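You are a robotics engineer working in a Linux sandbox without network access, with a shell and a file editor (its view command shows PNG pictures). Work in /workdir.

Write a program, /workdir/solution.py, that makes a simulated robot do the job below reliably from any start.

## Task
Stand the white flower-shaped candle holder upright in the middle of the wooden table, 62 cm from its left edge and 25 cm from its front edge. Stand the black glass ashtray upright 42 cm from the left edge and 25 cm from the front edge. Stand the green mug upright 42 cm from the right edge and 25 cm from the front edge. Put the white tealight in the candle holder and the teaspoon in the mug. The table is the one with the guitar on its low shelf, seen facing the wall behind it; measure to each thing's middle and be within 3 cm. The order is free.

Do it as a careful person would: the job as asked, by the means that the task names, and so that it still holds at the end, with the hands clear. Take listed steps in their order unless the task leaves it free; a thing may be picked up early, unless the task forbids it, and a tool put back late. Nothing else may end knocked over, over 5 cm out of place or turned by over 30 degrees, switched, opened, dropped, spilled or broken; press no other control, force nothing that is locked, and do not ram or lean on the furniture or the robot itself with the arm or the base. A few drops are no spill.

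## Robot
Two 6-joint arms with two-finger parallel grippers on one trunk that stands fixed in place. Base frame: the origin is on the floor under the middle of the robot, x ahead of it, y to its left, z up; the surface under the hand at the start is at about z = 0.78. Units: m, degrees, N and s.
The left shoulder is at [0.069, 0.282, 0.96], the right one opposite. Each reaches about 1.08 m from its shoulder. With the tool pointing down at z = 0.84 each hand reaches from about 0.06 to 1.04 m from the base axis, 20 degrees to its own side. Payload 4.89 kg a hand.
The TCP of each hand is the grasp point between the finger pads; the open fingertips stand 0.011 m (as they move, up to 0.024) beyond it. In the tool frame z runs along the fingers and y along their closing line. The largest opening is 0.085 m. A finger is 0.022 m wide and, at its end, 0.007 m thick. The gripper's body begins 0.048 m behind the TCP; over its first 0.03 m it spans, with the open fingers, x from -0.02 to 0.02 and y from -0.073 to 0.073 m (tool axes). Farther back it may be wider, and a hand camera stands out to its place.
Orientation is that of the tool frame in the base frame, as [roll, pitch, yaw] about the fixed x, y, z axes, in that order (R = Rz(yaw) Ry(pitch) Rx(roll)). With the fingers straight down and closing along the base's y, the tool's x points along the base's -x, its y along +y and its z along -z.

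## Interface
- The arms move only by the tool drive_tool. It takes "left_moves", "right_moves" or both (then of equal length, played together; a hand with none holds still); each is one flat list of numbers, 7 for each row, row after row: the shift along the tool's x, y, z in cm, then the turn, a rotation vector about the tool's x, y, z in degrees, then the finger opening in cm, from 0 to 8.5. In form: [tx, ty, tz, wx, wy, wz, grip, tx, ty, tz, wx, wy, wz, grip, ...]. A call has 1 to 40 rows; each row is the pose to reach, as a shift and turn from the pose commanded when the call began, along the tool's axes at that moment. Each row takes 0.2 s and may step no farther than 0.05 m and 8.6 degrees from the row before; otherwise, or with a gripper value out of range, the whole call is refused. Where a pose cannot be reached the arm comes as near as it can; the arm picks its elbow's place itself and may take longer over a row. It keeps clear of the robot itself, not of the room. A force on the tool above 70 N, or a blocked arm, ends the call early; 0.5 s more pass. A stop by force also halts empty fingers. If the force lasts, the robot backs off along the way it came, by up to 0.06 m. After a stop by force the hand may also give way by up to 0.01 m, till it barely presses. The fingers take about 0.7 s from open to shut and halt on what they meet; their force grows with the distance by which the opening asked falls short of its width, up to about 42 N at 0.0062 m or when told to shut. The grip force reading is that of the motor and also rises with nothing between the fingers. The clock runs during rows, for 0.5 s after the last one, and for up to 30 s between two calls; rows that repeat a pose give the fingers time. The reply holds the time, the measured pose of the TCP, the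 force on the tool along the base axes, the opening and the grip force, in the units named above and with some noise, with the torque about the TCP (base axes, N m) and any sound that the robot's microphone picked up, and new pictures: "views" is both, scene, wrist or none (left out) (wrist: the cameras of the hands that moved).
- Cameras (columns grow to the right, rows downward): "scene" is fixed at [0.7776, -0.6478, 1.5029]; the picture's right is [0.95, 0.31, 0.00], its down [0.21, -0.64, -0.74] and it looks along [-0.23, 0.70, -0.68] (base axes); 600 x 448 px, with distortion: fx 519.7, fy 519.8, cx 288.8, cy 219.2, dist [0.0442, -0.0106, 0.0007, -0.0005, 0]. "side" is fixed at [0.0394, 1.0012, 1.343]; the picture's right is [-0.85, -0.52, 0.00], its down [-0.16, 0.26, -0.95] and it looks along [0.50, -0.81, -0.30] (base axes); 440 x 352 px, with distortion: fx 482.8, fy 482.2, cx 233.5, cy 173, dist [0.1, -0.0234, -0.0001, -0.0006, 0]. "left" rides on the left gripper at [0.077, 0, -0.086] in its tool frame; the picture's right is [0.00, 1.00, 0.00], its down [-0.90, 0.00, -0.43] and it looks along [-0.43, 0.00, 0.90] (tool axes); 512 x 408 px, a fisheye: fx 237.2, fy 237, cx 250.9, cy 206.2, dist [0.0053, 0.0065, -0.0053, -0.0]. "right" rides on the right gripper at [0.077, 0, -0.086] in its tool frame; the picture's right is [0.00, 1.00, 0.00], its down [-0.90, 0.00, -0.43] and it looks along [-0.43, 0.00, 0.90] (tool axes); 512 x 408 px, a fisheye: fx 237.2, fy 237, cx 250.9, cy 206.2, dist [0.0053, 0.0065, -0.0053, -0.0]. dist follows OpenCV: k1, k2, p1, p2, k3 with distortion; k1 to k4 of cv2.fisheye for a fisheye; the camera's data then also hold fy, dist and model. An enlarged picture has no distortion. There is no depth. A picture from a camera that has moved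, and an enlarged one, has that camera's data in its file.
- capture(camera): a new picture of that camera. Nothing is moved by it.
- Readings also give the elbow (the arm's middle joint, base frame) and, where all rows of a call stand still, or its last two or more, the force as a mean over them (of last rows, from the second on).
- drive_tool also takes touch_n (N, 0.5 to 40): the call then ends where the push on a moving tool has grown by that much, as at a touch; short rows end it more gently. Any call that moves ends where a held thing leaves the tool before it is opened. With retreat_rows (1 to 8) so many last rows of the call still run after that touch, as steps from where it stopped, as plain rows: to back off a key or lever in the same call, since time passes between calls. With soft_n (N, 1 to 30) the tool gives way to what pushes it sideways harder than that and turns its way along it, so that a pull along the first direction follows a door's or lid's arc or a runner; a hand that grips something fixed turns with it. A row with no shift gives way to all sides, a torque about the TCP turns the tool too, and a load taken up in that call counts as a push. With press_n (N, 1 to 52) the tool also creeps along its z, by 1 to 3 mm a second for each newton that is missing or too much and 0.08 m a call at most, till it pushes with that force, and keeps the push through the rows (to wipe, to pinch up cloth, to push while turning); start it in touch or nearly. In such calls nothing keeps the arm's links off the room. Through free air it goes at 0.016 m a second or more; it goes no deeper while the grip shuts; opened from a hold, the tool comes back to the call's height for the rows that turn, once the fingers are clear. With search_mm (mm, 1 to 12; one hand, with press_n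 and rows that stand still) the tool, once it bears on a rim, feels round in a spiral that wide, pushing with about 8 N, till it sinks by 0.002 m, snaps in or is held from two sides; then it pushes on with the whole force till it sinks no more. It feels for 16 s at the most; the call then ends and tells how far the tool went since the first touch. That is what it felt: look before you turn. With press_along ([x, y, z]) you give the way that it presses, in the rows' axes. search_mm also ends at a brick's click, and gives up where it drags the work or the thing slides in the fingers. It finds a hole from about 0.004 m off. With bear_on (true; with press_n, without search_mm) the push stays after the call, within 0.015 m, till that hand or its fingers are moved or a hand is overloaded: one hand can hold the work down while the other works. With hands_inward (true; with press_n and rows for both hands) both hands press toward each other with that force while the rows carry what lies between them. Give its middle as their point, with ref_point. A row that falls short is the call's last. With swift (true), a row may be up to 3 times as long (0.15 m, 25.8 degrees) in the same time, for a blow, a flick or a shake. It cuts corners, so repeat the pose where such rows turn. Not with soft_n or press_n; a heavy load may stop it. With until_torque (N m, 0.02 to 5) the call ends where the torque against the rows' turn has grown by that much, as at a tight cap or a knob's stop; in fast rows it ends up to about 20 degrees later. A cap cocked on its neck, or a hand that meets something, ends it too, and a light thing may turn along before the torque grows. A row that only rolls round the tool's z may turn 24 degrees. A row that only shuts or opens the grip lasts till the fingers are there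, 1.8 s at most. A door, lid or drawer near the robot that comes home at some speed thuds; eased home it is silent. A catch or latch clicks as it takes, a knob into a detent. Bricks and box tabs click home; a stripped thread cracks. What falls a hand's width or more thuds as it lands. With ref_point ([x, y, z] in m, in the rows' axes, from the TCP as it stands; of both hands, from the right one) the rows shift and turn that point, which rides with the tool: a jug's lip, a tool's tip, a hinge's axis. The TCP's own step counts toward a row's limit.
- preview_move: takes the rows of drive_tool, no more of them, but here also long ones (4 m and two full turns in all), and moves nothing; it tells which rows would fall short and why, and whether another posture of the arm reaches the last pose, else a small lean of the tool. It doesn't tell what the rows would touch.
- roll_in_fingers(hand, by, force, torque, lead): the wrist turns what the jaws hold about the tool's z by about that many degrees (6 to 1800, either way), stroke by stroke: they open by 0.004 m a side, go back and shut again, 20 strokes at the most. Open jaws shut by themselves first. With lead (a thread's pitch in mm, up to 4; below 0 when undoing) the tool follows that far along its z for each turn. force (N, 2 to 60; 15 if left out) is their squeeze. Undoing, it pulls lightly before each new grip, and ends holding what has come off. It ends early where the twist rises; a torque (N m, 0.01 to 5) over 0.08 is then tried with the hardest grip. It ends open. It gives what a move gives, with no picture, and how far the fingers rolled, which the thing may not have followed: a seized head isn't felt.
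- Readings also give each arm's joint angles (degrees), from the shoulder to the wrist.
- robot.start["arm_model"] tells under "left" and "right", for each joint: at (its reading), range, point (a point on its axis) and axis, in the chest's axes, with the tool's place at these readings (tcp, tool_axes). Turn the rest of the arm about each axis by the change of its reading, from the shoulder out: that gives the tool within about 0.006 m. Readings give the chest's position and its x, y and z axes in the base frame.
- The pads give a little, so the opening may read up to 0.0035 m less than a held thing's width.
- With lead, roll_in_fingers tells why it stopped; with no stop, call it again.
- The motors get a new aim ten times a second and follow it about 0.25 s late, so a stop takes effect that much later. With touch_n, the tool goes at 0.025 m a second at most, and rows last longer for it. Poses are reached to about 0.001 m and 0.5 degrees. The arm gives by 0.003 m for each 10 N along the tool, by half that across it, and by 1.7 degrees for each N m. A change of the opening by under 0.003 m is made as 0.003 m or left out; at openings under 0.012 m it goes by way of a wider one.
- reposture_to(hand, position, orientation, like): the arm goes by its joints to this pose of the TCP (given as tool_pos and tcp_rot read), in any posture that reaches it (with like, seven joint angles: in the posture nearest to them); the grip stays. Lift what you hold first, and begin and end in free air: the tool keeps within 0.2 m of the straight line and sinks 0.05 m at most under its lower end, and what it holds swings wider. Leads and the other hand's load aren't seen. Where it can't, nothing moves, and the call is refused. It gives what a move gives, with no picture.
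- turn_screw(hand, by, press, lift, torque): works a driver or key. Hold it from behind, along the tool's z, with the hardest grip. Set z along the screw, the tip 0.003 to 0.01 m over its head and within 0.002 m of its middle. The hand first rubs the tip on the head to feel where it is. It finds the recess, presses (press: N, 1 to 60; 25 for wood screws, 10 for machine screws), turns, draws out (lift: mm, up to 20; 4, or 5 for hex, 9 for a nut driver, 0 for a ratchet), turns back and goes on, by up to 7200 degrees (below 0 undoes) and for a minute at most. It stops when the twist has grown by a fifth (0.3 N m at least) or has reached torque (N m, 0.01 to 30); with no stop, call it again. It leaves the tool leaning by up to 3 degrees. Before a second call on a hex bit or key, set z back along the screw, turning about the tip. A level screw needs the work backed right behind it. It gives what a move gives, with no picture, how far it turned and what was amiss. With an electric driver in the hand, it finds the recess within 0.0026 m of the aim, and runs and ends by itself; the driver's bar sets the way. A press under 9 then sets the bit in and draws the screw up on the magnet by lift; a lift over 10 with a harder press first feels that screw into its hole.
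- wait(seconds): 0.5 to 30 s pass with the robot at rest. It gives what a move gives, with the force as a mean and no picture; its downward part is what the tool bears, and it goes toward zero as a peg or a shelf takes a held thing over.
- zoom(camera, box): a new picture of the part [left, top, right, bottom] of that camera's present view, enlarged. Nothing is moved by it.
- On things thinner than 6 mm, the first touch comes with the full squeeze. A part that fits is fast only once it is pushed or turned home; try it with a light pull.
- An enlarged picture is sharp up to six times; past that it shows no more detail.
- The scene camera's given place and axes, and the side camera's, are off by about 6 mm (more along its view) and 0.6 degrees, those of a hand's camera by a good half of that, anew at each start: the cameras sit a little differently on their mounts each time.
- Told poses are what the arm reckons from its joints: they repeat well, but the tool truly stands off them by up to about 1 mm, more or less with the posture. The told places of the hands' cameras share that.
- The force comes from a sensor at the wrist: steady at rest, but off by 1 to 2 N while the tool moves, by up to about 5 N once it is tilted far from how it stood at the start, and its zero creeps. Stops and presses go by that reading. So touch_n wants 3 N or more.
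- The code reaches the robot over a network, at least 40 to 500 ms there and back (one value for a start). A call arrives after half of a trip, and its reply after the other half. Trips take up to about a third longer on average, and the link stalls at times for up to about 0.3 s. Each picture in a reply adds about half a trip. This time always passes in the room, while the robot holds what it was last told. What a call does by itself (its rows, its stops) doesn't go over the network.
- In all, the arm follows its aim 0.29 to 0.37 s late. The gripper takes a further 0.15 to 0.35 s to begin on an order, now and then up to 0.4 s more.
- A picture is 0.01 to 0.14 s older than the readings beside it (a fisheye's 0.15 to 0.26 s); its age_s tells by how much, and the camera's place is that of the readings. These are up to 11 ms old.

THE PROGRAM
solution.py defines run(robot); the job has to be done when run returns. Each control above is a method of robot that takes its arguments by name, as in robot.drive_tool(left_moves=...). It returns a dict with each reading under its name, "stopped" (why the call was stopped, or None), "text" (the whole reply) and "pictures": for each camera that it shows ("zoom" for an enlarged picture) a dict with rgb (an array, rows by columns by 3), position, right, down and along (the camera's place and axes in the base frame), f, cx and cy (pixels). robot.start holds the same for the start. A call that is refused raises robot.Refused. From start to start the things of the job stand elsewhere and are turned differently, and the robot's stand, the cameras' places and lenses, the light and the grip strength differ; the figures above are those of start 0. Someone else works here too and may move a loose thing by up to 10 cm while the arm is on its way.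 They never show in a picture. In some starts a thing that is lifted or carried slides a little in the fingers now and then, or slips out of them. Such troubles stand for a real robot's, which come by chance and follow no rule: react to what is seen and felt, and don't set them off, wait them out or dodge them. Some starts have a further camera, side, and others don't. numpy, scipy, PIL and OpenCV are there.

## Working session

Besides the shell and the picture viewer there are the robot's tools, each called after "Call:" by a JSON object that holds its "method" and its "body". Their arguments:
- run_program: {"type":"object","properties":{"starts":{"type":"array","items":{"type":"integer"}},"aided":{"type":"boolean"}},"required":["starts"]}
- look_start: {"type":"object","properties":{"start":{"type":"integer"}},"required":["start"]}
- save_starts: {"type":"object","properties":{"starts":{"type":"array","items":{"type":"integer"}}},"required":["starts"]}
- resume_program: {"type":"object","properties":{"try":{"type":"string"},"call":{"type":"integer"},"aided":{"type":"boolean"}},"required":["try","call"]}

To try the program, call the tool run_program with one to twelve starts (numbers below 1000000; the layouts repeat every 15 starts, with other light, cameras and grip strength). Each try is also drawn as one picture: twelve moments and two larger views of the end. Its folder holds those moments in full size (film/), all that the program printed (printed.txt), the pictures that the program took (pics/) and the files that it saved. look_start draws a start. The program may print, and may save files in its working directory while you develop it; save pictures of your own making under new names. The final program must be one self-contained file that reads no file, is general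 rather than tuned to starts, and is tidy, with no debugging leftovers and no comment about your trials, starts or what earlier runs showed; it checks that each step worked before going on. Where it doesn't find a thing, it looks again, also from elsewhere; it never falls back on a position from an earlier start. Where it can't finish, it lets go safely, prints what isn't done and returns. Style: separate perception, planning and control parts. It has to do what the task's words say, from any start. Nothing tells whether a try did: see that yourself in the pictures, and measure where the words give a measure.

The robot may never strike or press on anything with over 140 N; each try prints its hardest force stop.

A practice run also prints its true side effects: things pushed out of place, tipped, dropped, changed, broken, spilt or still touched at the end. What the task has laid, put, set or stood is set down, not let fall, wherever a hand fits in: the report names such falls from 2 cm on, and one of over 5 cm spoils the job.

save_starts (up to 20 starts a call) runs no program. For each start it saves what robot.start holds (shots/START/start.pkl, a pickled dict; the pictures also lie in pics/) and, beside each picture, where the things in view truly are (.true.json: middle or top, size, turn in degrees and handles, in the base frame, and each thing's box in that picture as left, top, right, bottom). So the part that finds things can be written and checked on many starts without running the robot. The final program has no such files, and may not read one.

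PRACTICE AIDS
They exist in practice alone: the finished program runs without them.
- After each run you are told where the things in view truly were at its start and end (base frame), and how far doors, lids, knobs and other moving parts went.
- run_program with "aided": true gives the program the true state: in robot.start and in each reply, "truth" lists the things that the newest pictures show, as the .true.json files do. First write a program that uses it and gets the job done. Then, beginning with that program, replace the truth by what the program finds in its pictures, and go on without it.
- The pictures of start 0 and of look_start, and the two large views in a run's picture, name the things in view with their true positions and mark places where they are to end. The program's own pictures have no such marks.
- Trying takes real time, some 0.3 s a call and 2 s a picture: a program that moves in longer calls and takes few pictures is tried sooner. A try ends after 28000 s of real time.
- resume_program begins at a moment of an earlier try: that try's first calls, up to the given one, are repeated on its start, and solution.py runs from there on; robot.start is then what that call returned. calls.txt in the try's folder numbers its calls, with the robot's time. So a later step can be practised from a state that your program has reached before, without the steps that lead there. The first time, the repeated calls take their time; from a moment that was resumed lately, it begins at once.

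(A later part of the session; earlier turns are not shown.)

```bash
cd /workdir && cat src/b_see.py
```

```text
# ============================================================================
# Perception
# ============================================================================
# A colour is three logarithms: green over red, blue over red, and brightness.
# A thing is found by laying its outline over a picture and comparing the colours
# just inside and just outside it, which holds up under shadow, glare and tinted light.

PALER = np.array([4.0, 8.0, 0.5])
WHITER = np.array([3.2, 2.8, 2.0])
BRIGHTER = np.array([0.0, 0.0, 3.0])
GREENER = np.array([5.0, 0.0, 0.0])
DARKER = np.array([0.0, 0.0, -2.2])

# Outer walls as (radius, height) from the foot up.
PROFILES = {MUG: [(0.037, 0.002), (0.039, 0.094)],
            ASHTRAY: [(0.044, 0.002), (0.049, 0.012), (0.050, 0.041)],
            HOLDER: [(0.024, 0.0), (0.050, 0.050)],
            TEALIGHT: [(0.019, 0.0), (0.019, 0.015)]}
MUG_HANDLE = np.array([(out, side, height) for side in (-0.004, 0.004) for out, height in
                       [(0.047, 0.078), (0.06, 0.077), (0.07, 0.066), (0.072, 0.05), (0.064, 0.033), (0.05, 0.024)]])

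# How well an outline has to match in the overview, and close up, where the hand hides and shades it.
SURE_MATCH = {MUG: 0.55, ASHTRAY: 0.55, HOLDER: 0.75, TEALIGHT: 0.8, SPOON: 0.55}
CLOSE_MATCH = {MUG: 0.33, ASHTRAY: 0.33, HOLDER: 0.48, TEALIGHT: 0.58, SPOON: 0.35}


def around(count, step):
    return np.arange(-count, count + 1) * step


def ring(radius, height, count=32):
    return at_height(radius * unit(np.arange(count) * 360.0 / count), height)


def stood(points, places):
    """A thing's own points in the room, for each of some places (x, y, heading)."""
    places = np.asarray(places, float)[..., None, :]
    return at_height(turned(points[:, :2], places[..., 2]) + places[..., :2], points[:, 2] + TABLE_Z)


def mean_of_seen(values):
    """The mean along the last axis; it is marked down where much is hidden (NaN)."""
    seen = np.isfinite(values).sum(axis=-1)
    return np.nansum(values, axis=-1) / np.maximum(seen, 0.7 * values.shape[-1])


def colours_of(rgb):
    red, green, blue = np.moveaxis(np.log(rgb.astype(np.float32) + 8), -1, 0)
    return np.dstack([green - red, blue - red, green])


def is_green(colours):
    green, blue, _ = np.moveaxis(colours, -1, 0)
    return (green > -0.05) & (green - blue > 0.25)


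class View:
    """A hand camera's picture, read as colours at points in the room."""

    def __init__(self, picture, hand, mount_error):
        self.picture, self.side, self.pose, self.opening = picture, hand.side, hand.pose, hand.opening
        self.position = picture["position"] + tool_axes(self.pose) @ mount_error
        self.axes = np.array([picture["right"], picture["down"], picture["along"]])
        self.is_fisheye = picture.get("model") == "fisheye"
        blur = 0.6 if self.is_fisheye else 1.2
        self.colours = colours_of(cv2.GaussianBlur(picture["rgb"].astype(np.float32), (0, 0), blur))
        if self.is_fisheye:
            rows, columns = np.indices(self.colours.shape[:2])
            self.colours[np.hypot(columns - picture["cx"], rows - picture["cy"]) > 0.48 * rows.shape[1]] = np.nan

    def from_tool(self, points):
        return self.pose[:3] + points @ tool_axes(self.pose).T

    def pixels(self, points):
        picture = self.picture
        x, y, z = np.moveaxis((points - self.position) @ self.axes.T, -1, 0)
        if self.is_fisheye:
            off_axis = np.hypot(x, y) + 1e-9
            angle = np.arctan2(off_axis, z)
            scale = angle * np.polyval([*picture["dist"][::-1], 1.0], angle ** 2) / off_axis
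        else:
            scale = 1 / np.maximum(z, 0.01)
        return np.stack([picture["f"] * x * scale + picture["cx"],
                         picture.get("fy", picture["f"]) * y * scale + picture["cy"]], axis=-1)

    def pixel_size(self, point):
        return length(point - self.position) / self.picture["f"]

    def box_around(self, point, reach):
        """The part of the picture (left, top, right, bottom) that shows a point's neighbourhood."""
        half, size = reach / self.pixel_size(point), np.array(self.colours.shape[1::-1])
        middle = np.clip(self.pixels(point), 0, size)
        return [int(edge) for edge in (*np.maximum(middle - half, 0), *np.minimum(middle + half, size))]

    def colour_at(self, points):
        """NaN where the camera does not see a point."""
        pixels = self.pixels(points).astype(np.float32).reshape(-1, points.shape[-2], 2)
        colours = cv2.remap(self.colours, pixels, None, cv2.INTER_LINEAR, borderValue=(np.nan,) * 3)
        return colours.reshape(*points.shape[:-1], 3)

    def blanked(self, bodies):
        """A copy in which the parts that some convex bodies cover count as not seen."""
        view = copy(self)
        view.colours = self.colours.copy()
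        for points in bodies:
            hull = cv2.convexHull(np.round(self.pixels(points)).astype(np.int32))
            cv2.fillConvexPoly(view.colours, hull, (np.nan,) * 3)
        return view

    def without_hand(self):
        half, tip = self.opening / 2, fingertip_reach(self.opening)
        fingers = [lattice([-0.012, 0.012], side * np.array([half - 0.001, half + 0.014]), [tip - 0.05, tip + 0.002])
                   for side in (-1, 1)]
        body = lattice([-0.04, 0.016], [-0.075, 0.0, 0.075], [-0.085, tip - 0.046])
        return self.blanked(self.from_tool(part) for part in (*fingers, body))

    def without(self, things):
        bodies = []
        for thing in things:
            if thing.name in PROFILES and not thing.inside:
                walls = [ring(radius + 0.002, height) for radius, height in PROFILES[thing.name]]
                bodies.append(stood(np.vstack(walls), thing.place))
            if thing.name == MUG:
                bodies.append(stood(MUG_HANDLE * [1.05, 1.5, 1], thing.place))
        return self.blanked(bodies)

    def against_background(self):
        """A copy whose colours are the differences from those of the wider neighbourhood."""
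        view = copy(self)
        view.colours = self.colours - colours_of(cv2.medianBlur(np.array(self.picture["rgb"], np.uint8), 41))
        return view


# ---- outlines ---------------------------------------------------------------

@dataclass
class Outline:
    """Points on a thing's edge, with the outward directions there, in the thing's own frame."""
    points: np.ndarray
    normals: np.ndarray
    cue: np.ndarray = None      # how its colour differs from what lies around it
    turn_step: float = 0.0      # degrees in which its heading is searched; none for a round one

    def pairs(self, width):
        return np.vstack([self.points - width * self.normals, self.points + width * self.normals])

    def steps(self, view, pairs):
        inside, outside = np.split(view.colour_at(pairs), 2, axis=-2)
        return inside - outside

    def match(self, view, pairs):
        """From 0 for no such edge to 1 for a clear one all round."""
        return mean_of_seen(np.tanh(self.steps(view, pairs) @ self.cue))


class TableOutline(Outline):
    """Floor, walls and furniture lie beyond the table's edges, so any change of colour counts."""

    def __init__(self):
        ways = np.repeat([0, 90, 180, 270], 20)
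        along = np.tile(np.linspace(-0.94, 0.94, 20), 4)[:, None]
        points = (unit(ways) + along * unit(ways + 90)) * TABLE_SIZE / 2
        super().__init__(at_height(points, 0.0), at_height(unit(ways), 0.0))

    def match(self, view, pairs):
        changes = np.tanh(np.abs(self.steps(view, pairs)) @ [4.0, 2.0, 2.0])
        return np.nansum(changes, axis=-1) / len(self.points)


class SpoonOutline(Outline):
    """Polished steel mirrors the room, so any colour but that of its surroundings counts."""
    BOWL, HANDLE = 20, 14       # points round the bowl, and along each side of the handle
    BOWL_MIDDLE = 0.048

    def __init__(self):
        circle = unit(np.linspace(-150, 150, self.BOWL))
        bowl = at_height(circle * [0.022, 0.014] + [self.BOWL_MIDDLE, 0.0], 0.008)
        bowl_normals = circle / [0.022, 0.014]
        along = np.linspace(-0.062, 0.018, self.HANDLE)
        arch = np.interp(along, [-0.07, -0.03, -0.005, 0.012, 0.026], [0.002, 0.009, 0.013, 0.012, 0.007])
        self.spine = np.column_stack([along, 0 * along, arch])
        half_width = np.interp(along, [-0.055, 0.015], [0.0045, 0.002])[:, None]
        left = np.tile([0.0, 1.0, 0.0], (self.HANDLE, 1))
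        super().__init__(np.vstack([bowl, self.spine + half_width * left, self.spine - half_width * left]),
                         np.vstack([at_height(bowl_normals / length(bowl_normals)[:, None], 0.0), left, -left]),
                         turn_step=0.8)

    def pairs(self, width):
        pairs = super().pairs(width)
        pairs[self.BOWL:len(self.points)] = np.tile(self.spine, (2, 1))
        return pairs

    def match(self, view, pairs):
        green, blue, bright = np.moveaxis(self.steps(view, pairs), -1, 0)
        strangeness = np.tanh(5.0 * green + 0.6 * np.abs(blue) + 1.6 * np.abs(bright))
        bowl, left, right = np.split(strangeness, [self.BOWL, self.BOWL + self.HANDLE], axis=-1)
        parts = np.array([mean_of_seen(bowl), mean_of_seen(np.minimum(left, right))])
        return (parts.min(axis=0) + parts.mean(axis=0)) / 2

    def gleam(self, view, place):
        """From 0 to 1: a spoon's bowl always shows the lamps, which dull things of its shape do not."""
        bowl = np.vstack([ring(share, 0.0, 48) for share in np.linspace(0.1, 1.0, 8)]) * [0.019, 0.011, 1.0]
        beside = ring(1.0, 0.0) * [0.032, 0.024, 1.0]
        inside, outside = (view.colour_at(stood(points + [self.BOWL_MIDDLE, 0.0, 0.006], place))[:, 2]
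                           for points in (bowl, beside))
        if np.isnan(inside).all() or np.isnan(outside).all():
            return 0.0
        return float(np.clip((np.nanmax(inside) - np.nanmedian(outside)) / 0.65, 0.0, 1.0))


def circle_outline(radius, height, cue, count=32):
    return Outline(ring(radius, height, count), ring(1.0, 0.0, count), cue)


def petal_outline():
    """The holder's rim: eight petals."""
    angles = np.arange(48) * 7.5 + 3.75
    petals = np.round(angles / 45) * 45
    normals = unit(petals + 2.7 * (angles - petals))
    points = at_height(0.031 * unit(petals) + 0.019 * normals, HEIGHT[HOLDER])
    return Outline(points, at_height(normals, 0.0), PALER, 1.5)


def silhouette(name, camera, cue):
    """The outline of a round upright vessel, seen from a point in its own frame."""
    body = np.vstack([ring(radius, height, 72) for radius, height in PROFILES[name]])
    ray = body.mean(axis=0) - camera
    ray = ray / length(ray)
    sideways = np.cross(ray, [0.6, 0.8, 0.0])
    sideways = sideways / length(sideways)
    normals = unit(np.arange(40) * 9.0) @ np.array([sideways, np.cross(ray, sideways)])
    sights = (body - camera) / ((body - camera) @ ray)[:, None]
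    return Outline(body[np.argmax(sights @ normals.T, axis=0)], normals, cue)


OUTLINES = {HOLDER: petal_outline(), TEALIGHT: circle_outline(RADIUS[TEALIGHT], HEIGHT[TEALIGHT], WHITER),
            SPOON: SpoonOutline()}
ROUGH_OUTLINES = {MUG: circle_outline(0.043, 0.06, GREENER, 16), ASHTRAY: circle_outline(0.052, 0.03, DARKER, 16),
                  HOLDER: circle_outline(0.047, 0.05, PALER, 16), TEALIGHT: circle_outline(0.019, 0.015, WHITER, 12),
                  SPOON: circle_outline(0.019, 0.008, GREENER + DARKER / 3, 12)}


def outline_of(name, view, xy):
    return OUTLINES.get(name) or silhouette(name, view.position - at_height(xy, TABLE_Z), ROUGH_OUTLINES[name].cue)


def best_of(trials, matches):
    """The best trial, blended with those that match nearly as well."""
    weights = np.exp((matches - matches.max()) * 80)
    return weights @ trials / weights.sum()


def fit_outline(view, outline, start, steps=None, pose=stood):
    """Move an outline from start, in ever finer steps, to where it fits best; gives that place and its match.

    steps gives each coordinate's step for a millimetre; pose turns coordinates into points in the room."""
    best = np.asarray(start, float)
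    finest = max(0.0008, 1.1 * view.pixel_size(pose(outline.points, best).mean(axis=0)))
    moves = lattice(*[around(2, step) if step else [0.0] for step in steps or (0.001, 0.001, outline.turn_step)])
    for millimetres in (5.0, 2.5, 1.2, 0.6):
        trials = best + millimetres * moves
        matches = outline.match(view, pose(outline.pairs(max(finest, 0.001 * millimetres)), trials))
        best = trials[matches.argmax()] if millimetres > 1 else best_of(trials, matches)
    return best, float(outline.match(view, pose(outline.pairs(1.5 * finest), best)))


# ---- finding things ---------------------------------------------------------

def mount_error(view):
    """By how much the camera sits off its told place, judged by where it sees its own open fingers."""
    half, tip = view.opening / 2, fingertip_reach(view.opening)
    edges = [((0.011, half + 0.001, tip), (0.011, half + 0.006, tip), (0.6, 0.0, 0.8)),
             ((0.009, half, tip), (-0.009, half, tip), (0.0, -0.9, 0.45)),
             ((-0.011, half, tip - 0.003), (-0.011, half, tip - 0.03), (-0.45, -0.9, 0.0)),
             ((0.011, half + 0.007, tip - 0.002), (0.011, half + 0.007, tip - 0.008), (0.45, 0.9, 0.0))]
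    points = np.vstack([np.linspace(start, end, 6) for start, end, _ in edges])
    normals = np.repeat([normal for _, _, normal in edges], 6, axis=0)
    mirror = [1, -1, 1]
    fingers = Outline(np.vstack([points, points * mirror]), np.vstack([normals, normals * mirror]), DARKER / 2)
    shift, match = fit_outline(view, fingers, np.zeros(3), [0.001] * 3,
                               lambda points, shifts: view.from_tool(points + shifts[..., None, :]))
    return -shift if match > 0.45 else None


def table_place(views):
    """The place (x, y, yaw) of the table top that lies under the cameras, or None."""
    outline = TableOutline()
    best = np.array([*np.mean([view.position[:2] for view in views], axis=0) + TABLE_SIZE * [0.5, 0.0], 0.0])
    for step, count in ((0.025, 10), (0.01, 3), (0.004, 3), (0.002, 2)):
        trials = best + lattice(around(count, step), around(count, step), around(count, 50 * step))
        pairs = stood(outline.pairs(max(step, 0.004)), trials)
        matches = sum(outline.match(view, pairs) for view in views)
        best = trials[matches.argmax()] if step > 0.005 else best_of(trials, matches)
    return best if matches.max() > 0.6 else None


def likely_spots(view, name, spots, count):
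    """The few spots at which something of a thing's size and colour shows."""
    rough = ROUGH_OUTLINES[name]
    matches = rough.match(view, stood(rough.pairs(0.011 if name in MARKS else 0.008), at_height(spots, 0.0)))
    chosen = []
    while len(chosen) < count and matches.max() > 0.15:
        chosen.append(spots[matches.argmax()])
        matches = np.where(length(spots - chosen[-1]) < 0.025, 0.0, matches)
    return chosen


@dataclass
class Sighting:
    thing: Thing
    match: float
    view: View


def fit_thing(view, name, spot):
    """The sighting that fits best near a likely spot."""
    outline = outline_of(name, view, spot)
    if name == SPOON:
        trials = [*spot, 0.0] + lattice(around(2, 0.004), around(2, 0.004), np.arange(0, 360, 4.0))
        trials[:, :2] -= outline.BOWL_MIDDLE * unit(trials[:, 2])
    else:
        headings = [0.0, 15.0, 30.0] if name == HOLDER else [0.0]
        trials = [*spot, 0.0] + lattice(around(4, 0.005), around(4, 0.005), headings)
    start = trials[outline.match(view, stood(outline.pairs(0.005), trials)).argmax()]
    place, match = fit_outline(view, outline_of(name, view, start[:2]), start)
    return Sighting(Thing(name, place[:2], wrap(place[2])), match, view)


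def search(views, name, spots):
    """Sightings of a thing at some of the spots, the best first; each view covers the spots nearest to it."""
    distances = np.array([length(spots - view.position[:2]) for view in views])
    sightings = []
    for view, is_near in zip(views, distances < distances.min(axis=0) + 0.10):
        if is_near.any():
            likely = likely_spots(view, name, spots[is_near], 6 if name == SPOON else 3)
            sightings += [fit_thing(view, name, spot) for spot in likely]
    return sorted(sightings, key=lambda sighting: -sighting.match)


def search_closely(view, name, spots):
    """The best sighting in a close or enlarged view, or None."""
    sightings = search([view], name, spots)
    if name == SPOON:
        for sighting in sightings:
            sighting.match *= OUTLINES[SPOON].gleam(view, sighting.thing.place)
    return max((sighting for sighting in sightings if sighting.match > CLOSE_MATCH[name]),
               key=lambda sighting: sighting.match, default=None)


def mug_heading(views, xy, expected=None):
    """Which way the handle points: where green shows beside the mug, or else where it would be hidden."""
    places = at_height(np.tile(xy, (72, 1)), np.arange(72) * 5.0)
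    body = stood(np.vstack([ring(0.042, 0.0), ring(0.042, HEIGHT[MUG])]), [*xy, 0.0])
    evidence = 0.0 if expected is None else 0.1 * unit(places[:, 2] - expected)[:, 0]
    for view in views:
        colours = view.blanked([body]).colour_at(stood(MUG_HANDLE, places))
        evidence = evidence + np.where(np.isnan(colours[..., 0]), 0.25, is_green(colours)).mean(axis=-1)
    return wrap(places[ndimage.uniform_filter1d(evidence, 3, mode="wrap").argmax(), 2])


def nearest(views, thing):
    return min(views, key=lambda view: length(view.position[:2] - thing.xy))


def tealight_in(holder, view):
    """The tealight, if its bright top shows in the holder."""
    top = circle_outline(RADIUS[TEALIGHT], HEIGHT[HOLDER] + HEIGHT[TEALIGHT], BRIGHTER)
    trials = holder.place + lattice(around(4, 0.004), around(4, 0.004), [0.0])
    place, match = fit_outline(view, top, trials[top.match(view, stood(top.pairs(0.004), trials)).argmax()])
    return Thing(TEALIGHT, place[:2], inside=True) if match > 0.62 else None


def spoon_in(mug, view):
    """The spoon, if its handle breaks the mug's white rim in an enlarged view."""
    height = HEIGHT[MUG] - 0.0005
    place, _ = fit_outline(view, circle_outline(0.0385, height, np.array([0.0, 2.0, 2.0]), 48), [*mug.xy, 0.0])
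    rim = np.stack([stood(ring(radius, height, 180), place) for radius in (0.035, 0.036, 0.037, 0.038)])
    brightness = view.colour_at(rim)[..., 2].mean(axis=0)
    if np.isnan(brightness).any():
        return None
    notch = ndimage.median_filter(brightness, 25, mode="wrap") - ndimage.uniform_filter1d(brightness, 3, mode="wrap")
    return Thing(SPOON, mug.xy, wrap(2.0 * notch.argmax() + 180), inside=True) if notch.max() > 0.34 else None


def find_clutter(views, world):
    """Posts over whatever else stands out from the table top, as high as it does so in both views."""
    spots, level = world.table.grid(0.006, 0.015), 0.01
    for post in (post for thing in world.things.values() for post in thing.posts):
        spots = spots[length(spots - post[:2]) > post[3] + 0.025]
    points = np.stack([at_height(spots, TABLE_Z + height) for height in np.arange(level / 2, 0.07, level)])
    stands_out = True
    for view in views:
        green, blue, bright = np.moveaxis(view.against_background().colour_at(points), -1, 0)
        stands_out = stands_out & (2 * np.abs(green) - blue - bright > 0.4)
    tops = level * np.cumprod(stands_out, axis=0).sum(axis=0)
    posts = []
    while tops.max() > 0:
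        patch = (length(spots - spots[tops.argmax()]) < 0.022) & (tops > 0)
        if patch.sum() >= 5:
            posts.append([*spots[patch].mean(axis=0), TABLE_Z + tops.max(), 0.02])
        tops[patch] = 0.0
    return np.array(posts).reshape(-1, 4)


class Eyes:
    """Finds the table and the things on it with the hands' cameras."""

    def __init__(self, hands):
        self.hands = hands
        self.mount_errors = {side: [] for side in hands}
        self.table_places = []

    def view_of(self, picture, hand):
        errors = self.mount_errors[hand.side]
        return View(picture, hand, np.median(errors, axis=0) if errors else np.zeros(3)).without_hand()

    def overview(self, hand):
        """A view past the hand's open fingers, which also show how the camera sits."""
        picture = hand.picture()
        error = mount_error(View(picture, hand, np.zeros(3)))
        if error is not None:
            self.mount_errors[hand.side].append(error)
        return self.view_of(picture, hand)

    def enlarged(self, view, point):
        hand = self.hands[view.side]
        return self.view_of(hand.enlarged(view.box_around(point, 0.11)), hand)

    def survey(self, found):
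        """The world as both cameras see it, or None; things found from another lookout are kept."""
        views = [self.overview(hand) for hand in self.hands.values()]
        place = table_place(views)
        if place is not None:
            self.table_places.append(place)
        if not self.table_places:
            return None
        place = np.median(self.table_places, axis=0)
        world = World(Table(place[:2], place[2]), dict(found))
        for name in (MUG, ASHTRAY, HOLDER, TEALIGHT, SPOON):
            thing = found.get(name) or self.find(name, views, world)
            if thing:
                world = world.including(thing)
        return replace(world, clutter=find_clutter([view.without(world.things.values()) for view in views], world))

    def find(self, name, views, world):
        rest = [view.without(world.things.values()) for view in views]
        sightings = search(rest, name, world.table.grid(0.008))
        if name == SPOON:
            return self.find_spoon(sightings, views, world)
        if sightings and sightings[0].match > SURE_MATCH[name]:
            thing = sightings[0].thing
            return replace(thing, heading=mug_heading(rest, thing.xy)) if name == MUG else thing
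        holder = world.things.get(HOLDER)
        return tealight_in(holder, nearest(views, holder)) if name == TEALIGHT and holder else None

    def find_spoon(self, sightings, views, world):
        """The overview is too coarse to tell the spoon from other slim things, so each is enlarged."""
        spots, doubtful = world.table.grid(0.008), []
        while sightings and len(doubtful) < 5 and sightings[0].match > 0.25:
            guess = sightings[0].thing.xy
            view = self.enlarged(sightings[0].view, at_height(guess, TABLE_Z)).without(world.things.values())
            sighting = search_closely(view, SPOON, spots[length(spots - guess) < 0.12])
            if sighting and sighting.match > SURE_MATCH[SPOON]:
                return sighting.thing
            doubtful.append(sighting)
            sightings = [other for other in sightings if length(other.thing.xy - guess) > 0.04]
        mug = world.things.get(MUG)
        in_mug = mug and spoon_in(mug, self.enlarged(nearest(views, mug), at_height(mug.xy, TABLE_Z + HEIGHT[MUG])))
        best = max(filter(None, doubtful), key=lambda sighting: sighting.match, default=None)
        return in_mug or (best and best.thing)

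    def close_look(self, hand, world, name, held=None):
        """The thing as a hand's camera sees it near where it was last."""
        earlier, spots = world.things[name], world.table.grid(0.008)
        view = self.view_of(hand.picture(), hand).without(world.without(name, held).things.values())
        sighting = search_closely(view, name, spots[length(spots - earlier.xy) < 0.17])
        if not sighting:
            raise Setback(f"the {name} is not where it was")
        thing = sighting.thing
        return replace(thing, heading=mug_heading([view], thing.xy, earlier.heading)) if name == MUG else thing

    def is_behind_mug_wall(self, hand, point):
        """Whether the mug's green wall stands between the camera and a point."""
        view = self.view_of(hand.picture(), hand)
        return is_green(view.colour_at(point + lattice(*[around(1, 0.008)] * 3))).mean() > 0.6
```

```bash
cd /workdir && cat src/c_plan.py | head -320
```

```text
# ============================================================================
# Planning
# ============================================================================

CARRY_HEIGHT = 0.02         # between a carried thing and the table
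HOVER_HEIGHT = 0.14         # of the grasp point over the table, for a close look
TRAVEL_HEIGHT = 0.22
LEAST_GAP = 0.006           # between the robot and anything it is not to touch
EASY_GAP = 0.03

# Where the cameras look from, as (distance before the table's middle, distance to the arm's side).
LOOKOUTS = ((0.16, 0.27), (0.02, 0.40), (0.26, 0.17))


def shifted(poses, offset):
    return np.asarray(poses, float) + np.concatenate([offset, np.zeros_like(offset)], axis=-1)


def raised_to(pose, height):
    """The pose lifted to at least a height over the table."""
    return shifted(pose, UP * max(0.0, TABLE_Z + height - pose[2]))


def backed_off(poses, distance):
    """The poses drawn back along the fingers."""
    return shifted(poses, -distance * tool_axes(poses)[..., 2])


def placed(grip, foot, turn=0.0):
    """Hand pose(s) for a grip on a thing that stands at foot, turned about its axis."""
    grip, foot, turn = np.asarray(grip, float), np.asarray(foot, float), np.asarray(turn, float)
    position = foot + at_height(turned(grip[..., :2], turn), grip[..., 2])
    yaw = np.broadcast_to(grip[..., 3] + turn, position.shape[:-1])
    lean = np.broadcast_to(turned(grip[..., 4:], turn), (*position.shape[:-1], 2))
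    return np.concatenate([position, yaw[..., None], lean], axis=-1)


def in_steps(poses, step=0.02, turn=5.0):
    """The straight path through the poses, without the first, in even steps."""
    path = []
    for start, end in zip(poses[:-1], poses[1:]):
        change = np.asarray(end) - start
        angle = abs(change[3]) + length(change[4:])
        count = max(1, int(np.ceil(max(length(change[:3]) / step, angle / turn) - 1e-6)))
        path.extend(start + change * (i / count) for i in range(1, count + 1))


# ---- the arms and what is in their way --------------------------------------

def hand_balls(opening):
    """Balls (x, y, z, radius in the tool frame) that cover the hand."""
    half = opening / 2
    finger = [(half + 0.003, fingertip_reach(opening) - 0.011, 0.011), (half + 0.006, -0.010, 0.013),
              (0.6 * half + 0.025, -0.040, 0.020), (0.045, -0.070, 0.023)]
    balls = [(0.0, sign * y, z, radius) for y, z, radius in finger for sign in (-1, 1)]
    balls += [(0.0, 0.0, -0.075, 0.030), (0.081, 0.0, -0.098, 0.024), (-0.045, 0.0, -0.100, 0.024)]
    balls += [(0.0, 0.0, z, 0.043) for z in (-0.115, -0.16, -0.20, -0.245, -0.29)]
    return np.array(balls)


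class Arm:
    """Where one arm can put its hand, and where its links are then."""

    LEAST_BEND, MOST_BEND = 16.0, 152.0     # of the elbow
    LEAST_WRIST_ANGLE = 25.0                # between the tool and the elbow's axis
    MOST_ROLL = 166.0
    LINK_RADIUS = 0.045

    def __init__(self, side, start):
        model = start["arm_model"][side]
        points, axes = np.array(model["point"]), np.array(model["axis"])

        def apart(a, b, axis):
            return length(np.cross(a - b, axis))

        self.side = side
        self.shoulder = start["chest position"] + np.array(start["chest axes"]).T @ points[0]
        self.upper = apart(points[3], points[1], axes[1])
        self.fore = apart(points[4], points[3], axes[1])
        self.offset = (points[5] - points[0]) @ axes[1]
        self.wrist = apart(points[6], points[5], axes[6])
        self.tool = apart(np.array(model["tcp"]), points[5], axes[5])
        self.rest = np.array([self.shoulder[0] + 0.36, 0.95 * self.shoulder[1], TABLE_Z + 0.38, 0, 0, 0])

    def span(self, bend):
        cos = np.cos(np.radians(bend))
        return np.sqrt(self.upper ** 2 + self.fore ** 2 + 2 * self.upper * self.fore * cos)

    def posture(self, poses):
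        """The joints' places and the critical angles for hand poses."""
        poses = np.asarray(poses, float)
        along = tool_axes(poses)[..., 2]
        centre = poses[..., :3] - self.tool * along
        outward = centre[..., :2] - self.shoulder[:2]
        pan = bearing(outward) - np.degrees(np.arcsin(np.clip(self.offset / length(outward), -1, 1)))
        radial, elbow_axis = at_height(unit(pan), 0.0), at_height(unit(pan + 90), 0.0)
        wrist_axis = np.cross(along, elbow_axis)
        wrist_sine = length(wrist_axis)
        wrist_axis = wrist_axis / wrist_sine[..., None]
        knuckle = centre - self.wrist * wrist_axis
        forearm_end = knuckle - self.offset * elbow_axis
        upright_axis = np.einsum("...ji,...j->...i", lean_rotation(poses[..., 4:]), wrist_axis)
        roll = poses[..., 3] - pan - wrap(bearing(upright_axis) - pan)
        return dict(knuckle=knuckle, forearm_end=forearm_end, radial=radial, elbow_axis=elbow_axis,
                    wrist_axis=wrist_axis, wrist_sine=wrist_sine, roll=roll,
                    span=length(forearm_end - self.shoulder))

    def spare_reach(self, poses):
        """How much farther the arm could stretch; negative where a pose is out of its range."""
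        posture = self.posture(poses)
        in_range = ((posture["span"] > self.span(self.MOST_BEND))
                    & (posture["wrist_sine"] > np.sin(np.radians(self.LEAST_WRIST_ANGLE)))
                    & (np.abs(posture["roll"]) < self.MOST_ROLL))
        return np.where(in_range, self.span(self.LEAST_BEND) - posture["span"], -1.0)

    def unwound(self, poses):
        """The same poses with the yaw counted as the wrist's last joint does."""
        poses = np.array(poses, float)
        roll = self.posture(poses)["roll"]
        poses[..., 3] += wrap(roll) - roll
        return poses

    def pose_of(self, position, axes):
        along = axes[:, 2]
        lean = along[:2] / np.sinc(np.arccos(np.clip(-along[2], -1, 1)) / np.pi) * 180 / np.pi
        upright = lean_rotation(lean).T @ axes @ POINTING_DOWN
        return self.unwound([*position, bearing(upright[:2, 0]), *lean])

    def drawn_in(self, poses):
        """The poses, each moved toward the shoulder until the arm reaches it."""
        poses = np.array(poses, float)
        for _ in range(4):
            posture = self.posture(poses)
            excess = np.maximum(posture["span"] - self.span(self.LEAST_BEND) + 0.001, 0.0)
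            poses[..., :3] -= 1.05 * excess[..., None] * posture["radial"]
        return poses

    def body(self, poses, opening):
        """Upright posts (x, y, underside, radius) that cover the hand and the forearm."""
        poses, posture = np.asarray(poses, float), self.posture(poses)
        end, knuckle, span = posture["forearm_end"], posture["knuckle"], posture["span"][..., None]
        line = (end - self.shoulder) / span
        near = (span ** 2 + self.upper ** 2 - self.fore ** 2) / (2 * span)
        elbow = (self.shoulder + near * line + np.sqrt(np.maximum(self.upper ** 2 - near ** 2, 0))
                 * np.cross(line, posture["elbow_axis"]))
        links = [knuckle + share * posture["wrist_axis"] * self.wrist for share in (-0.3, 0.2, 0.6)]
        links += [knuckle + share * (end - knuckle) for share in (0.5, 1.0, 1.3)]
        links += [end + share * (elbow - end) for share in (0.15, 0.3, 0.45, 0.6)]
        balls = hand_balls(opening)
        hand = poses[..., None, :3] + np.einsum("...ij,kj->...ki", tool_axes(poses), balls[:, :3])
        centres = np.concatenate([hand, np.stack(links, axis=-2)], axis=-2)
        radii = np.concatenate([balls[:, 3], np.full(len(links), self.LINK_RADIUS)])
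        return at_height(centres - radii[:, None] * UP, radii)

    def travel_path(self, start, end):
        """An empty hand's way from one pose to another, well above everything on the table."""
        corners = [start, raised_to(start, TRAVEL_HEIGHT), raised_to(end, TRAVEL_HEIGHT), end]
        corners = [start] + [b for a, b in zip(corners, corners[1:]) if length(b - a) > 1e-6]
        return self.drawn_in(in_steps(corners, 0.04, 7.5)) if len(corners) > 1 else np.array([end])

    def lookout(self, table, station):
        """The pose from which the camera looks over the arm's half of the table, or ahead if none is known."""
        table = table or Table(np.array([self.shoulder[0] + 0.72, 0.0]), 0.0)
        xy = table.to_base(np.array(station) * [-1, np.sign(self.shoulder[1])])
        return self.drawn_in([*xy, TABLE_Z + 0.40, table.yaw, *(12 * unit(table.yaw))])

    def hover_over(self, poses, run_up):
        """Where the hand takes a close look before it goes in."""
        poses = backed_off(poses, run_up)
        poses[..., 2] = np.maximum(poses[..., 2] + 0.02, TABLE_Z + HOVER_HEIGHT)
        return self.drawn_in(poses)


class Surroundings:
    """What a working arm has to keep off: things, clutter, table, walls and the resting hand."""

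    def __init__(self, world, resting_arm):
        self.table, self.clutter = world.table, world.clutter
        self.posts = np.vstack([[*resting_arm.rest[:2], 2.0, 0.09], *(thing.posts for thing in world.things.values())])

    @staticmethod
    def spacing(body, posts):
        """Sideways and upward room between each part of a body and each post."""
        body = body[..., None, :]
        sideways = np.hypot(body[..., 0] - posts[:, 0], body[..., 1] - posts[:, 1])
        return sideways - body[..., 3] - posts[:, 3], body[..., 2] - posts[:, 2]

    def gap_to(self, body, posts):
        return np.maximum(*self.spacing(body, posts)).min(axis=(-1, -2), initial=1.0)

    def wall_gap(self, body):
        """Walls stand behind the table and beyond its right end."""
        room = (TABLE_SIZE / 2 - self.table.to_own(body[..., :2]) * [1, -1]).min(axis=-1)
        return (room - body[..., 3]).min(axis=-1)

    def table_gap(self, body):
        """Room between the table top and all but the fingers, which have to come close."""
        room = np.maximum(body[..., 2] - TABLE_Z, -self.table.margin(body[..., :2]) - body[..., 3])
        return np.where(body[..., 3] > 0.023, room, 1.0).min(axis=-1)

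    def crowding(self, body, on_table=False):
        """A cost that grows as the body nears anything, endless where it would touch."""
        gap = np.minimum(self.gap_to(body, self.posts), self.wall_gap(body))
        if not on_table:
            gap = np.minimum(gap, self.table_gap(body))
        cost = 3 * np.maximum(1 - gap / EASY_GAP, 0) ** 2
        cost = cost + 2 * np.clip(1 - self.gap_to(body, self.clutter) / 0.015, 0, 2)
        return np.where(gap < LEAST_GAP, np.inf, cost)

    def lift_needed(self, body, room):
        """How far the body has to rise to pass over what is near it."""
        sideways, upward = self.spacing(body, np.vstack([self.posts, self.clutter]))
        return np.where(sideways < room, 0.018 - upward, 0.0).max(axis=(-1, -2), initial=0.0)

    def access_cost(self, arm, poses, grips):
        """The cost of getting the hand to poses and away again; endless where it cannot."""
        near, hover = backed_off(poses, grips.run_up), arm.hover_over(poses, grips.run_up)
        stages = np.stack([poses, shifted(poses, UP * CARRY_HEIGHT), near, (near + hover) / 2, hover])
        spare, roll = arm.spare_reach(stages), arm.posture(poses)["roll"]
        cost = self.crowding(arm.body(stages, grips.opening)).max(axis=0)
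        cost = cost + np.maximum(1 - spare[:3].min(axis=0) / 0.04, 0) + (roll / 170) ** 6
        return np.where(spare.min(axis=0) < 0, np.inf, cost)


# ---- grips --------------------------------------------------------------------

@dataclass
class Grips:
    """The ways to take one thing: hand poses counted from the middle of its underside."""
    poses: np.ndarray
    costs: np.ndarray
    opening: float          # of the fingers on the way in and out
    width: tuple            # the range of the opening when they hold it
    run_up: float = 0.05    # length of the last straight stretch along the fingers
    ease: float = None      # for a flat thing: the fingers feel for the table and rise by this before they shut
    slack: float = None     # for a tapering thing: the fingers may not follow it farther than this


def wall_grips(thing, radius, depth, width):
    """One finger inside the vessel and one outside."""
    poses, costs = [], []
    for way, side, slant in product(np.arange(0, 360, 15.0), (-90, 90), (0, -20, 20)):
        if thing.name != MUG or abs(wrap(way - thing.heading)) >= 55:
            lean = slant * unit(way + 90)
            poses.append([*(radius * unit(way) - np.radians(lean) * 0.010), HEIGHT[thing.name] - depth,
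                          way + side, *lean])
            costs.append(abs(slant) / 10)
    return Grips(np.array(poses), np.array(costs), 0.036, width)


def holder_grips():
    """The holder's rim is wider than the hand opens, so it is taken aslant by its narrower body."""
    poses = [[*(-0.006 * unit(way)), 0.027, way + 180, *(57 * unit(way))] for way in np.arange(0, 360, 7.5)]
    return Grips(np.array(poses), np.zeros(len(poses)), FULL_OPENING, (0.066, 0.081), run_up=0.075, slack=0.003)


def fingertip_pose(spot, yaw, lean, width, room):
    """The pose in which fingers shut on a width end over a spot, with some room under them."""
    axes = tool_axes([0, 0, 0, yaw, *lean])
    corner = FINGER_HALF_WIDTH * abs(axes[2, 0]) + (width / 2 + 0.007) * abs(axes[2, 1])
    return [*(at_height(spot, room + corner) - axes[:, 2] * fingertip_reach(width)), yaw, *lean]


def tealight_grips():
    options = list(product(np.arange(0, 360, 15.0), (0, -12, 12, -24, 24)))
    poses = [fingertip_pose([0, 0], yaw, slant * unit(yaw), 0.038, 0.003) for yaw, slant in options]
    costs = [abs(slant) / 8 for _, slant in options]
    return Grips(np.array(poses), np.array(costs), 0.060, (0.033, 0.042), ease=0.006)


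def spoon_grips(thing):
    """Across the handle, best where it arches off the table and with the fingers leaning toward the bowl."""
    # (lean toward the bowl, distance behind the spoon's middle, cost)
    styles = [(18, 0.017, 0.0), (33, 0.016, 0.1), (0, 0.021, 0.3), (-12, 0.022, 1.0), (-25, 0.020, 1.5),
              (0, 0.038, 2.5), (18, 0.036, 2.5)]
    poses, costs = [], []
    for (slant, behind, cost), sideways, askew, facing in product(styles, (0, -12, 12), (0, -9, 9), (180, 0)):
        heading = thing.heading + askew
        lean = turned([slant, sideways], heading)
        poses.append(fingertip_pose(-behind * unit(thing.heading), heading + facing, lean, 0.008, 0.001))
        costs.append(cost + abs(sideways) / 8 + abs(askew) / 15)
    return Grips(np.array(poses), np.array(costs), 0.028, (0.0015, 0.013), ease=0.001)


def grips_for(thing):
    if thing.name == MUG:
        return wall_grips(thing, 0.037, 0.008, (0.002, 0.011))
    if thing.name == ASHTRAY:
        return wall_grips(thing, 0.043, 0.002, (0.008, 0.020))
    if thing.name == HOLDER:
        return holder_grips()
    return tealight_grips() if thing.name == TEALIGHT else spoon_grips(thing)


# ---- moves --------------------------------------------------------------------

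@dataclass
class Goal:
    """Where a thing is to come: into its vessel, or with its middle to a spot, there perhaps with a heading."""
    into: str = None
    spot: np.ndarray = None
    heading: float = None


@dataclass
class Move:
    """Take a thing with one arm and bring it to a goal."""
    thing: Thing
    goal: Goal
    arm: Arm
    grips: Grips
    grip: np.ndarray            # the chosen hand pose, counted from the thing
    cost: float
    target: np.ndarray = None   # where the thing's axis ends
    turn: float = 0.0           # by which the thing is turned on the way
    path: np.ndarray = None     # of the hand, from over the pick to over the waiting spot

    @property
    def pick_pose(self):
```

```bash
cd /workdir && cat src/c_plan.py | tail -n +321
```

```text
        return placed(self.grip, at_height(self.thing.xy, TABLE_Z))

    @property
    def place_pose(self):
        return placed(self.grip, at_height(self.target, TABLE_Z + HEIGHT.get(self.goal.into, 0.0)), self.turn)

    @property
    def yaw(self):
        """Of the hand at the end of the move."""
        return self.grip[3] + self.turn

    @property
    def waiting_spot(self):
        """Where the carry ends: over the target, or beside a vessel so that the camera sees it."""
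        if self.goal.into == HOLDER:
            return self.target + 0.05 * unit(self.yaw)
        if self.goal.into == MUG:
            side = unit(self.yaw + 90)
            return self.target + 0.095 * side * (1 if (self.thing.xy - self.target) @ side > 0 else -1)
        return self.target

    def load_posts(self, feet, turns):
        """Posts (x, y, underside, radius) that cover the thing with its foot at several places."""
        posts = replace(self.thing, xy=np.zeros(2)).posts
        xy = feet[:, None, :2] + turned(posts[None, :, :2], turns[:, None])
        return at_height(at_height(xy, feet[:, None, 2]), posts[:, 3])

    def is_like(self, other):
        """Whether both take the thing with the same arm, at the same part and from the same side."""
        def in_own_frame(move):
            grip = backed_off(move.grip, -fingertip_reach(move.grips.width[1]))
            return placed(grip, np.zeros(3), -move.thing.heading if move.thing.name == SPOON else 0.0)

        if (self.thing.name, self.arm.side) != (other.thing.name, other.arm.side):
            return False
        change = in_own_frame(self) - in_own_frame(other)
        return length(change[:2]) < 0.012 and abs(wrap(change[3])) < 25

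    def outcome(self, world):
        for name in world.contents(self.thing.name):
            world = world.including(Thing(name, self.target, world.things[name].heading + self.turn, True))
        return world.including(Thing(self.thing.name, self.target, self.thing.heading + self.turn, bool(self.goal.into)))


class SpoonDip:
    """How a held spoon is stood into the mug: the hand tips over until the bowl points down."""

    def __init__(self, move):
        axes, way = tool_axes(move.grip), at_height(unit(move.thing.heading), 0.0)
        self.tip = axes.T @ (way * RADIUS[SPOON] + UP * 0.009 - move.grip[:3]) * [1, 0, 1]
        self.droop = bearing((axes.T @ way)[::2])       # of the spoon under an upright hand
        self.yaw, self.mug_xy = move.yaw, move.target
        way, rim = unit(self.yaw), TABLE_Z + HEIGHT[MUG]
        self.near_rim = at_height(self.mug_xy - 0.037 * way, rim)
        self.over = self.pose(at_height(self.mug_xy, rim + 0.02), 72)
        self.inside = self.pose(at_height(self.mug_xy - 0.004 * way, rim - 0.035), 72)
        self.bottom = self.pose(at_height(self.mug_xy - 0.017 * way, TABLE_Z + MUG_FLOOR), 70)

    def pose(self, tip, steepness):
        """The hand pose that puts the spoon's tip at a point, pointing down at a steepness."""
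        pose = np.array([0, 0, 0, self.yaw, *((steepness - self.droop) * unit(self.yaw))])
        return shifted(pose, tip - tool_axes(pose) @ self.tip)

    def tip_at(self, pose):
        return pose[:3] + tool_axes(pose) @ self.tip

    def rim_room(self):
        """Between the fingers and the mug's rim when the spoon stands on the floor."""
        return (self.near_rim - self.bottom[:3]) @ tool_axes(self.bottom)[:, 0] - FINGER_HALF_WIDTH

    def swing(self, start):
        """Hand poses that turn the spoon bowl down while its tip goes straight to above the mug."""
        tips = np.linspace(self.tip_at(start), self.tip_at(self.over), 19)
        steepnesses = np.linspace(start[4:] @ unit(self.yaw) + self.droop, 72, 19)
        return np.array([self.pose(tip, steepness) for tip, steepness in zip(tips[1:], steepnesses[1:])])


class Planner:
    MOVES_TRIED = 12

    def __init__(self, arms):
        self.arms = arms
        self.failures = []      # moves that went wrong; their like is shunned

    def other(self, arm):
        return self.arms["right" if arm.side == "left" else "left"]

    def surroundings(self, world, arm, *left_out):
        return Surroundings(world.without(*left_out), self.other(arm))

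    # ---- what to do next ------------------------------------------------------

    @staticmethod
    def is_done(world, name, allowance=GOOD_ENOUGH):
        thing = world.things.get(name)
        if thing is None:
            return False
        return thing.inside if name in VESSEL_OF else length(thing.middle - world.table.mark(name)) < allowance

    def ready(self, world):
        """The things that are not done and wait for no other."""
        return [name for name in ORDER if name in world.things and not self.is_done(world, name)
                and (name in MARKS or self.is_done(world, VESSEL_OF[name]))]

    def next_move(self, world):
        """The next move toward the goal, or None."""
        return self.best_order(world, {})[1] or self.helping_move(world)

    def best_order(self, world, known):
        """The cost of the cheapest order that gets the most things done, and its first move."""
        waiting = frozenset(name for name in ORDER if not self.is_done(world, name))
        if waiting not in known:
            best = (100.0 * len(waiting), None)
            for name in self.ready(world):
                move = self.final_move(world, name)
                if move:
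                    cost = move.cost + self.best_order(move.outcome(world), known)[0]
                    best = (cost, move) if cost < best[0] - 0.1 else best
            known[waiting] = best
        return known[waiting]

    def final_move(self, world, name):
        goal = Goal(into=VESSEL_OF[name]) if name in VESSEL_OF else Goal(spot=world.table.mark(name))
        return self.best_move(world, name, goal)

    def helping_move(self, world):
        """Bring a thing to where it can be handled, or set one aside that is in the way."""
        for name in self.ready(world):
            in_the_way = [other for other in reversed(ORDER)
                          if other in world.things and other not in (name, VESSEL_OF.get(name))
                          and not world.things[other].inside
                          and self.final_move(world.without(other, *world.contents(other)), name)]
            for other in sorted([name, *in_the_way], key=lambda other: self.is_done(world, other)):
                options = list(islice(self.parking_moves(world, other, name), 8))
                if options:
                    return min(options, key=lambda move: move.cost)
        return None

    def parking_moves(self, world, name, for_name):
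        """Moves of a thing to free spots, the nearest first, after which for_name can be finished."""
        thing, table = world.things[name], world.table
        if not any(self.pick_options(world, name, Goal(), arm) for arm in self.arms.values()):
            return
        spots = table.grid(0.06, RADIUS[name] + 0.04)
        spots = spots[np.abs(table.to_own(spots)[:, 1]) < 0.35]
        for xy in [table.mark(vessel) for vessel in MARKS if vessel != name] + list(world.clutter[:, :2]):
            spots = spots[length(spots - xy) > RADIUS[name] + 0.075]
        headings = thing.heading + np.array([0, -60, 60, -110, 110]) if name == SPOON else [None]
        for spot, heading in product(spots[np.argsort(length(spots - thing.xy))][:40], headings):
            move = self.best_move(world, name, Goal(spot=spot, heading=heading))
            then = move and self.final_move(move.outcome(world), for_name)
            if then:
                yield replace(move, cost=move.cost + 2 * then.cost)

    # ---- one move -------------------------------------------------------------

    def best_move(self, world, name, goal):
        picks = [pick for arm in self.arms.values() for pick in self.pick_options(world, name, goal, arm)]
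        return self.completed(world, picks)

    def revised(self, world, move, hand_pose):
        """The same move for the world as now seen, with a grip that suits the hand's present pose."""
        picks = self.pick_options(world, move.thing.name, move.goal, move.arm)
        for pick in picks:
            pick.cost += np.abs(pick.grip[3:] - hand_pose[3:]).sum() / 20
        return self.completed(world, picks)

    def rerouted(self, world, move):
        """The rest of a move whose thing is held at its waiting spot, for the world as now seen."""
        held = replace(move.thing, xy=move.waiting_spot, heading=move.thing.heading + move.turn)
        grip = placed(move.grip, np.zeros(3), move.turn)
        return self.completed(world, [Move(held, move.goal, move.arm, move.grips, grip, 0.0)])

    def pick_options(self, world, name, goal, arm):
        """The ways in which an arm can take the thing where it stands."""
        thing = world.things[name]
        grips, foot = grips_for(thing), at_height(thing.xy, TABLE_Z)
        poses = arm.unwound(placed(grips.poses, foot))
        costs = self.surroundings(world, arm, name).access_cost(arm, poses, grips) + grips.costs
        picks = [Move(thing, goal, arm, grips, shifted(pose, -foot), cost)
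                 for pose, cost in zip(poses, costs) if np.isfinite(cost)]
        for pick, failure in product(picks, self.failures):
            pick.cost += 1.5 * pick.is_like(failure)
        return picks

    def completed(self, world, picks):
        """The cheapest whole move that begins with one of the picks, or None."""
        moves = []
        for pick in sorted(picks, key=lambda move: move.cost):
            if len(moves) >= self.MOVES_TRIED and pick.cost >= moves[self.MOVES_TRIED - 1].cost:
                break
            options = self.dip_options(world, pick) if pick.goal.into == MUG else self.place_options(world, pick)
            options = [replace(move, cost=move.cost + abs(move.turn) / 150) for move in options]
            moves += sorted(options, key=lambda move: move.cost)[:4]
            moves.sort(key=lambda move: move.cost)
        best = None
        for move in moves[:self.MOVES_TRIED]:
            if best and move.cost > best.cost - 0.2:
                break
            path, strain = self.carry_path(world, move)
            if path is not None and (not best or move.cost + strain < best.cost):
                best = replace(move, path=path, cost=move.cost + strain)
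        return best

    def place_options(self, world, pick):
        """The pick completed by each turn with which the thing can be set down at its goal."""
        thing, goal = pick.thing, pick.goal
        turns = around(8, 15.0) if goal.heading is None else np.array([wrap(goal.heading - thing.heading)])
        spot = world.things[goal.into].xy if goal.into else goal.spot
        targets = np.array([2 * spot - Thing(thing.name, spot, thing.heading + turn).middle for turn in turns])
        feet = at_height(targets, TABLE_Z + HEIGHT.get(goal.into, 0.0))
        room = self.surroundings(world, pick.arm, thing.name, goal.into, *world.contents(thing.name))
        costs = pick.cost + room.access_cost(pick.arm, placed(pick.grip, feet, turns), pick.grips)
        if not goal.into:
            costs = costs + room.crowding(pick.load_posts(feet, turns), on_table=True)
        return [replace(pick, target=target, turn=turn, cost=cost)
                for target, turn, cost in zip(targets, turns, costs) if np.isfinite(cost)]

    def dip_options(self, world, pick):
        """The pick completed by each turn with which the spoon can be stood into the mug."""
        arm, mug = pick.arm, world.things[MUG]
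        moves = [replace(pick, target=mug.xy, turn=yaw - pick.grip[3]) for yaw in around(8, 15.0)]
        dip = SpoonDip(moves[8])
        if abs(dip.droop) > 90 or dip.rim_room() < -0.006:
            return []
        axis = at_height(mug.xy, 0.0)
        stages = shifted([dip.over, dip.inside, dip.bottom, backed_off(dip.bottom, pick.grips.run_up)], -axis)
        poses = placed(stages[:, None], axis, around(8, 15.0))
        room, body = self.surroundings(world, arm, SPOON, MUG), arm.body(poses, pick.grips.opening)
        costs = pick.cost + room.crowding(body).max(axis=0) + 2 * (1 - arm.posture(poses[0])["wrist_sine"])
        is_free = (arm.spare_reach(poses) > 0) & (room.gap_to(body, mug.posts[1:]) > LEAST_GAP)
        return [replace(move, cost=cost)
                for move, cost, free in zip(moves, costs, is_free.all(axis=0)) if free and np.isfinite(cost)]

    # ---- the carry ------------------------------------------------------------

    def carry_path(self, world, move):
        """Hand poses that take the thing low over the table and round obstacles, and their cost."""
        start, end = move.thing.xy, move.waiting_spot
        vias = np.vstack([(start + end) / 2, world.table.grid(0.055, 0.05)])
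        detours = 3 * (length(vias - start) + length(vias - end) - length(end - start))
        room = self.surroundings(world, move.arm, move.thing.name, *world.contents(move.thing.name))
        best_path, best_cost = None, np.inf
        for index in np.argsort(detours)[:80]:
            if detours[index] >= best_cost - 0.02:
                break
            path, strain = self.path_through([start, vias[index], end], move, room)
            if detours[index] + strain < best_cost:
                best_path, best_cost = path, detours[index] + strain
        return best_path, best_cost

    @staticmethod
    def path_through(corners, move, room):
        """The carry through corner points, and a cost for how high obstacles force it."""
        legs = np.concatenate([[0.0], np.cumsum(length(np.diff(corners, axis=0)) + 1e-6)])
        count = int(np.ceil(max(legs[-1] / 0.012, abs(move.turn) / 3.5, 2)))
        done = np.linspace(0, legs[-1], count + 1)
        to_go = legs[-1] - done
        xy = np.stack([np.interp(done, legs, axis) for axis in np.transpose(corners)], axis=-1)
        height = np.full(count + 1, CARRY_HEIGHT)
        if move.goal.into:
            height = np.maximum(height, HEIGHT[move.goal.into] + 0.02 - np.maximum(to_go - 0.05, 0))
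        feet, turns = at_height(xy, TABLE_Z + height), move.turn * done / legs[-1]
        poses = placed(move.grip, feet, turns)
        body = np.concatenate([move.arm.body(poses, move.grips.width[1]), move.load_posts(feet, turns)], axis=-2)
        berth = np.minimum(LEAST_GAP / 2 + np.minimum(done, to_go) / 4, 0.02)
        needed = room.lift_needed(body, berth[:, None, None])
        steps_away = np.abs(np.arange(count + 1)[:, None] - np.arange(count + 1))
        lift = (needed - 0.012 * np.maximum(steps_away - 1, 0)).max(axis=1)
        poses[:, 2] += lift
        if lift.max() > 0.12 or move.arm.spare_reach(poses).min() < 0 or room.wall_gap(body).min() < 0:
            return None, np.inf
        return poses, 30 * lift.max() + 150 * lift.mean() * legs[-1]
```

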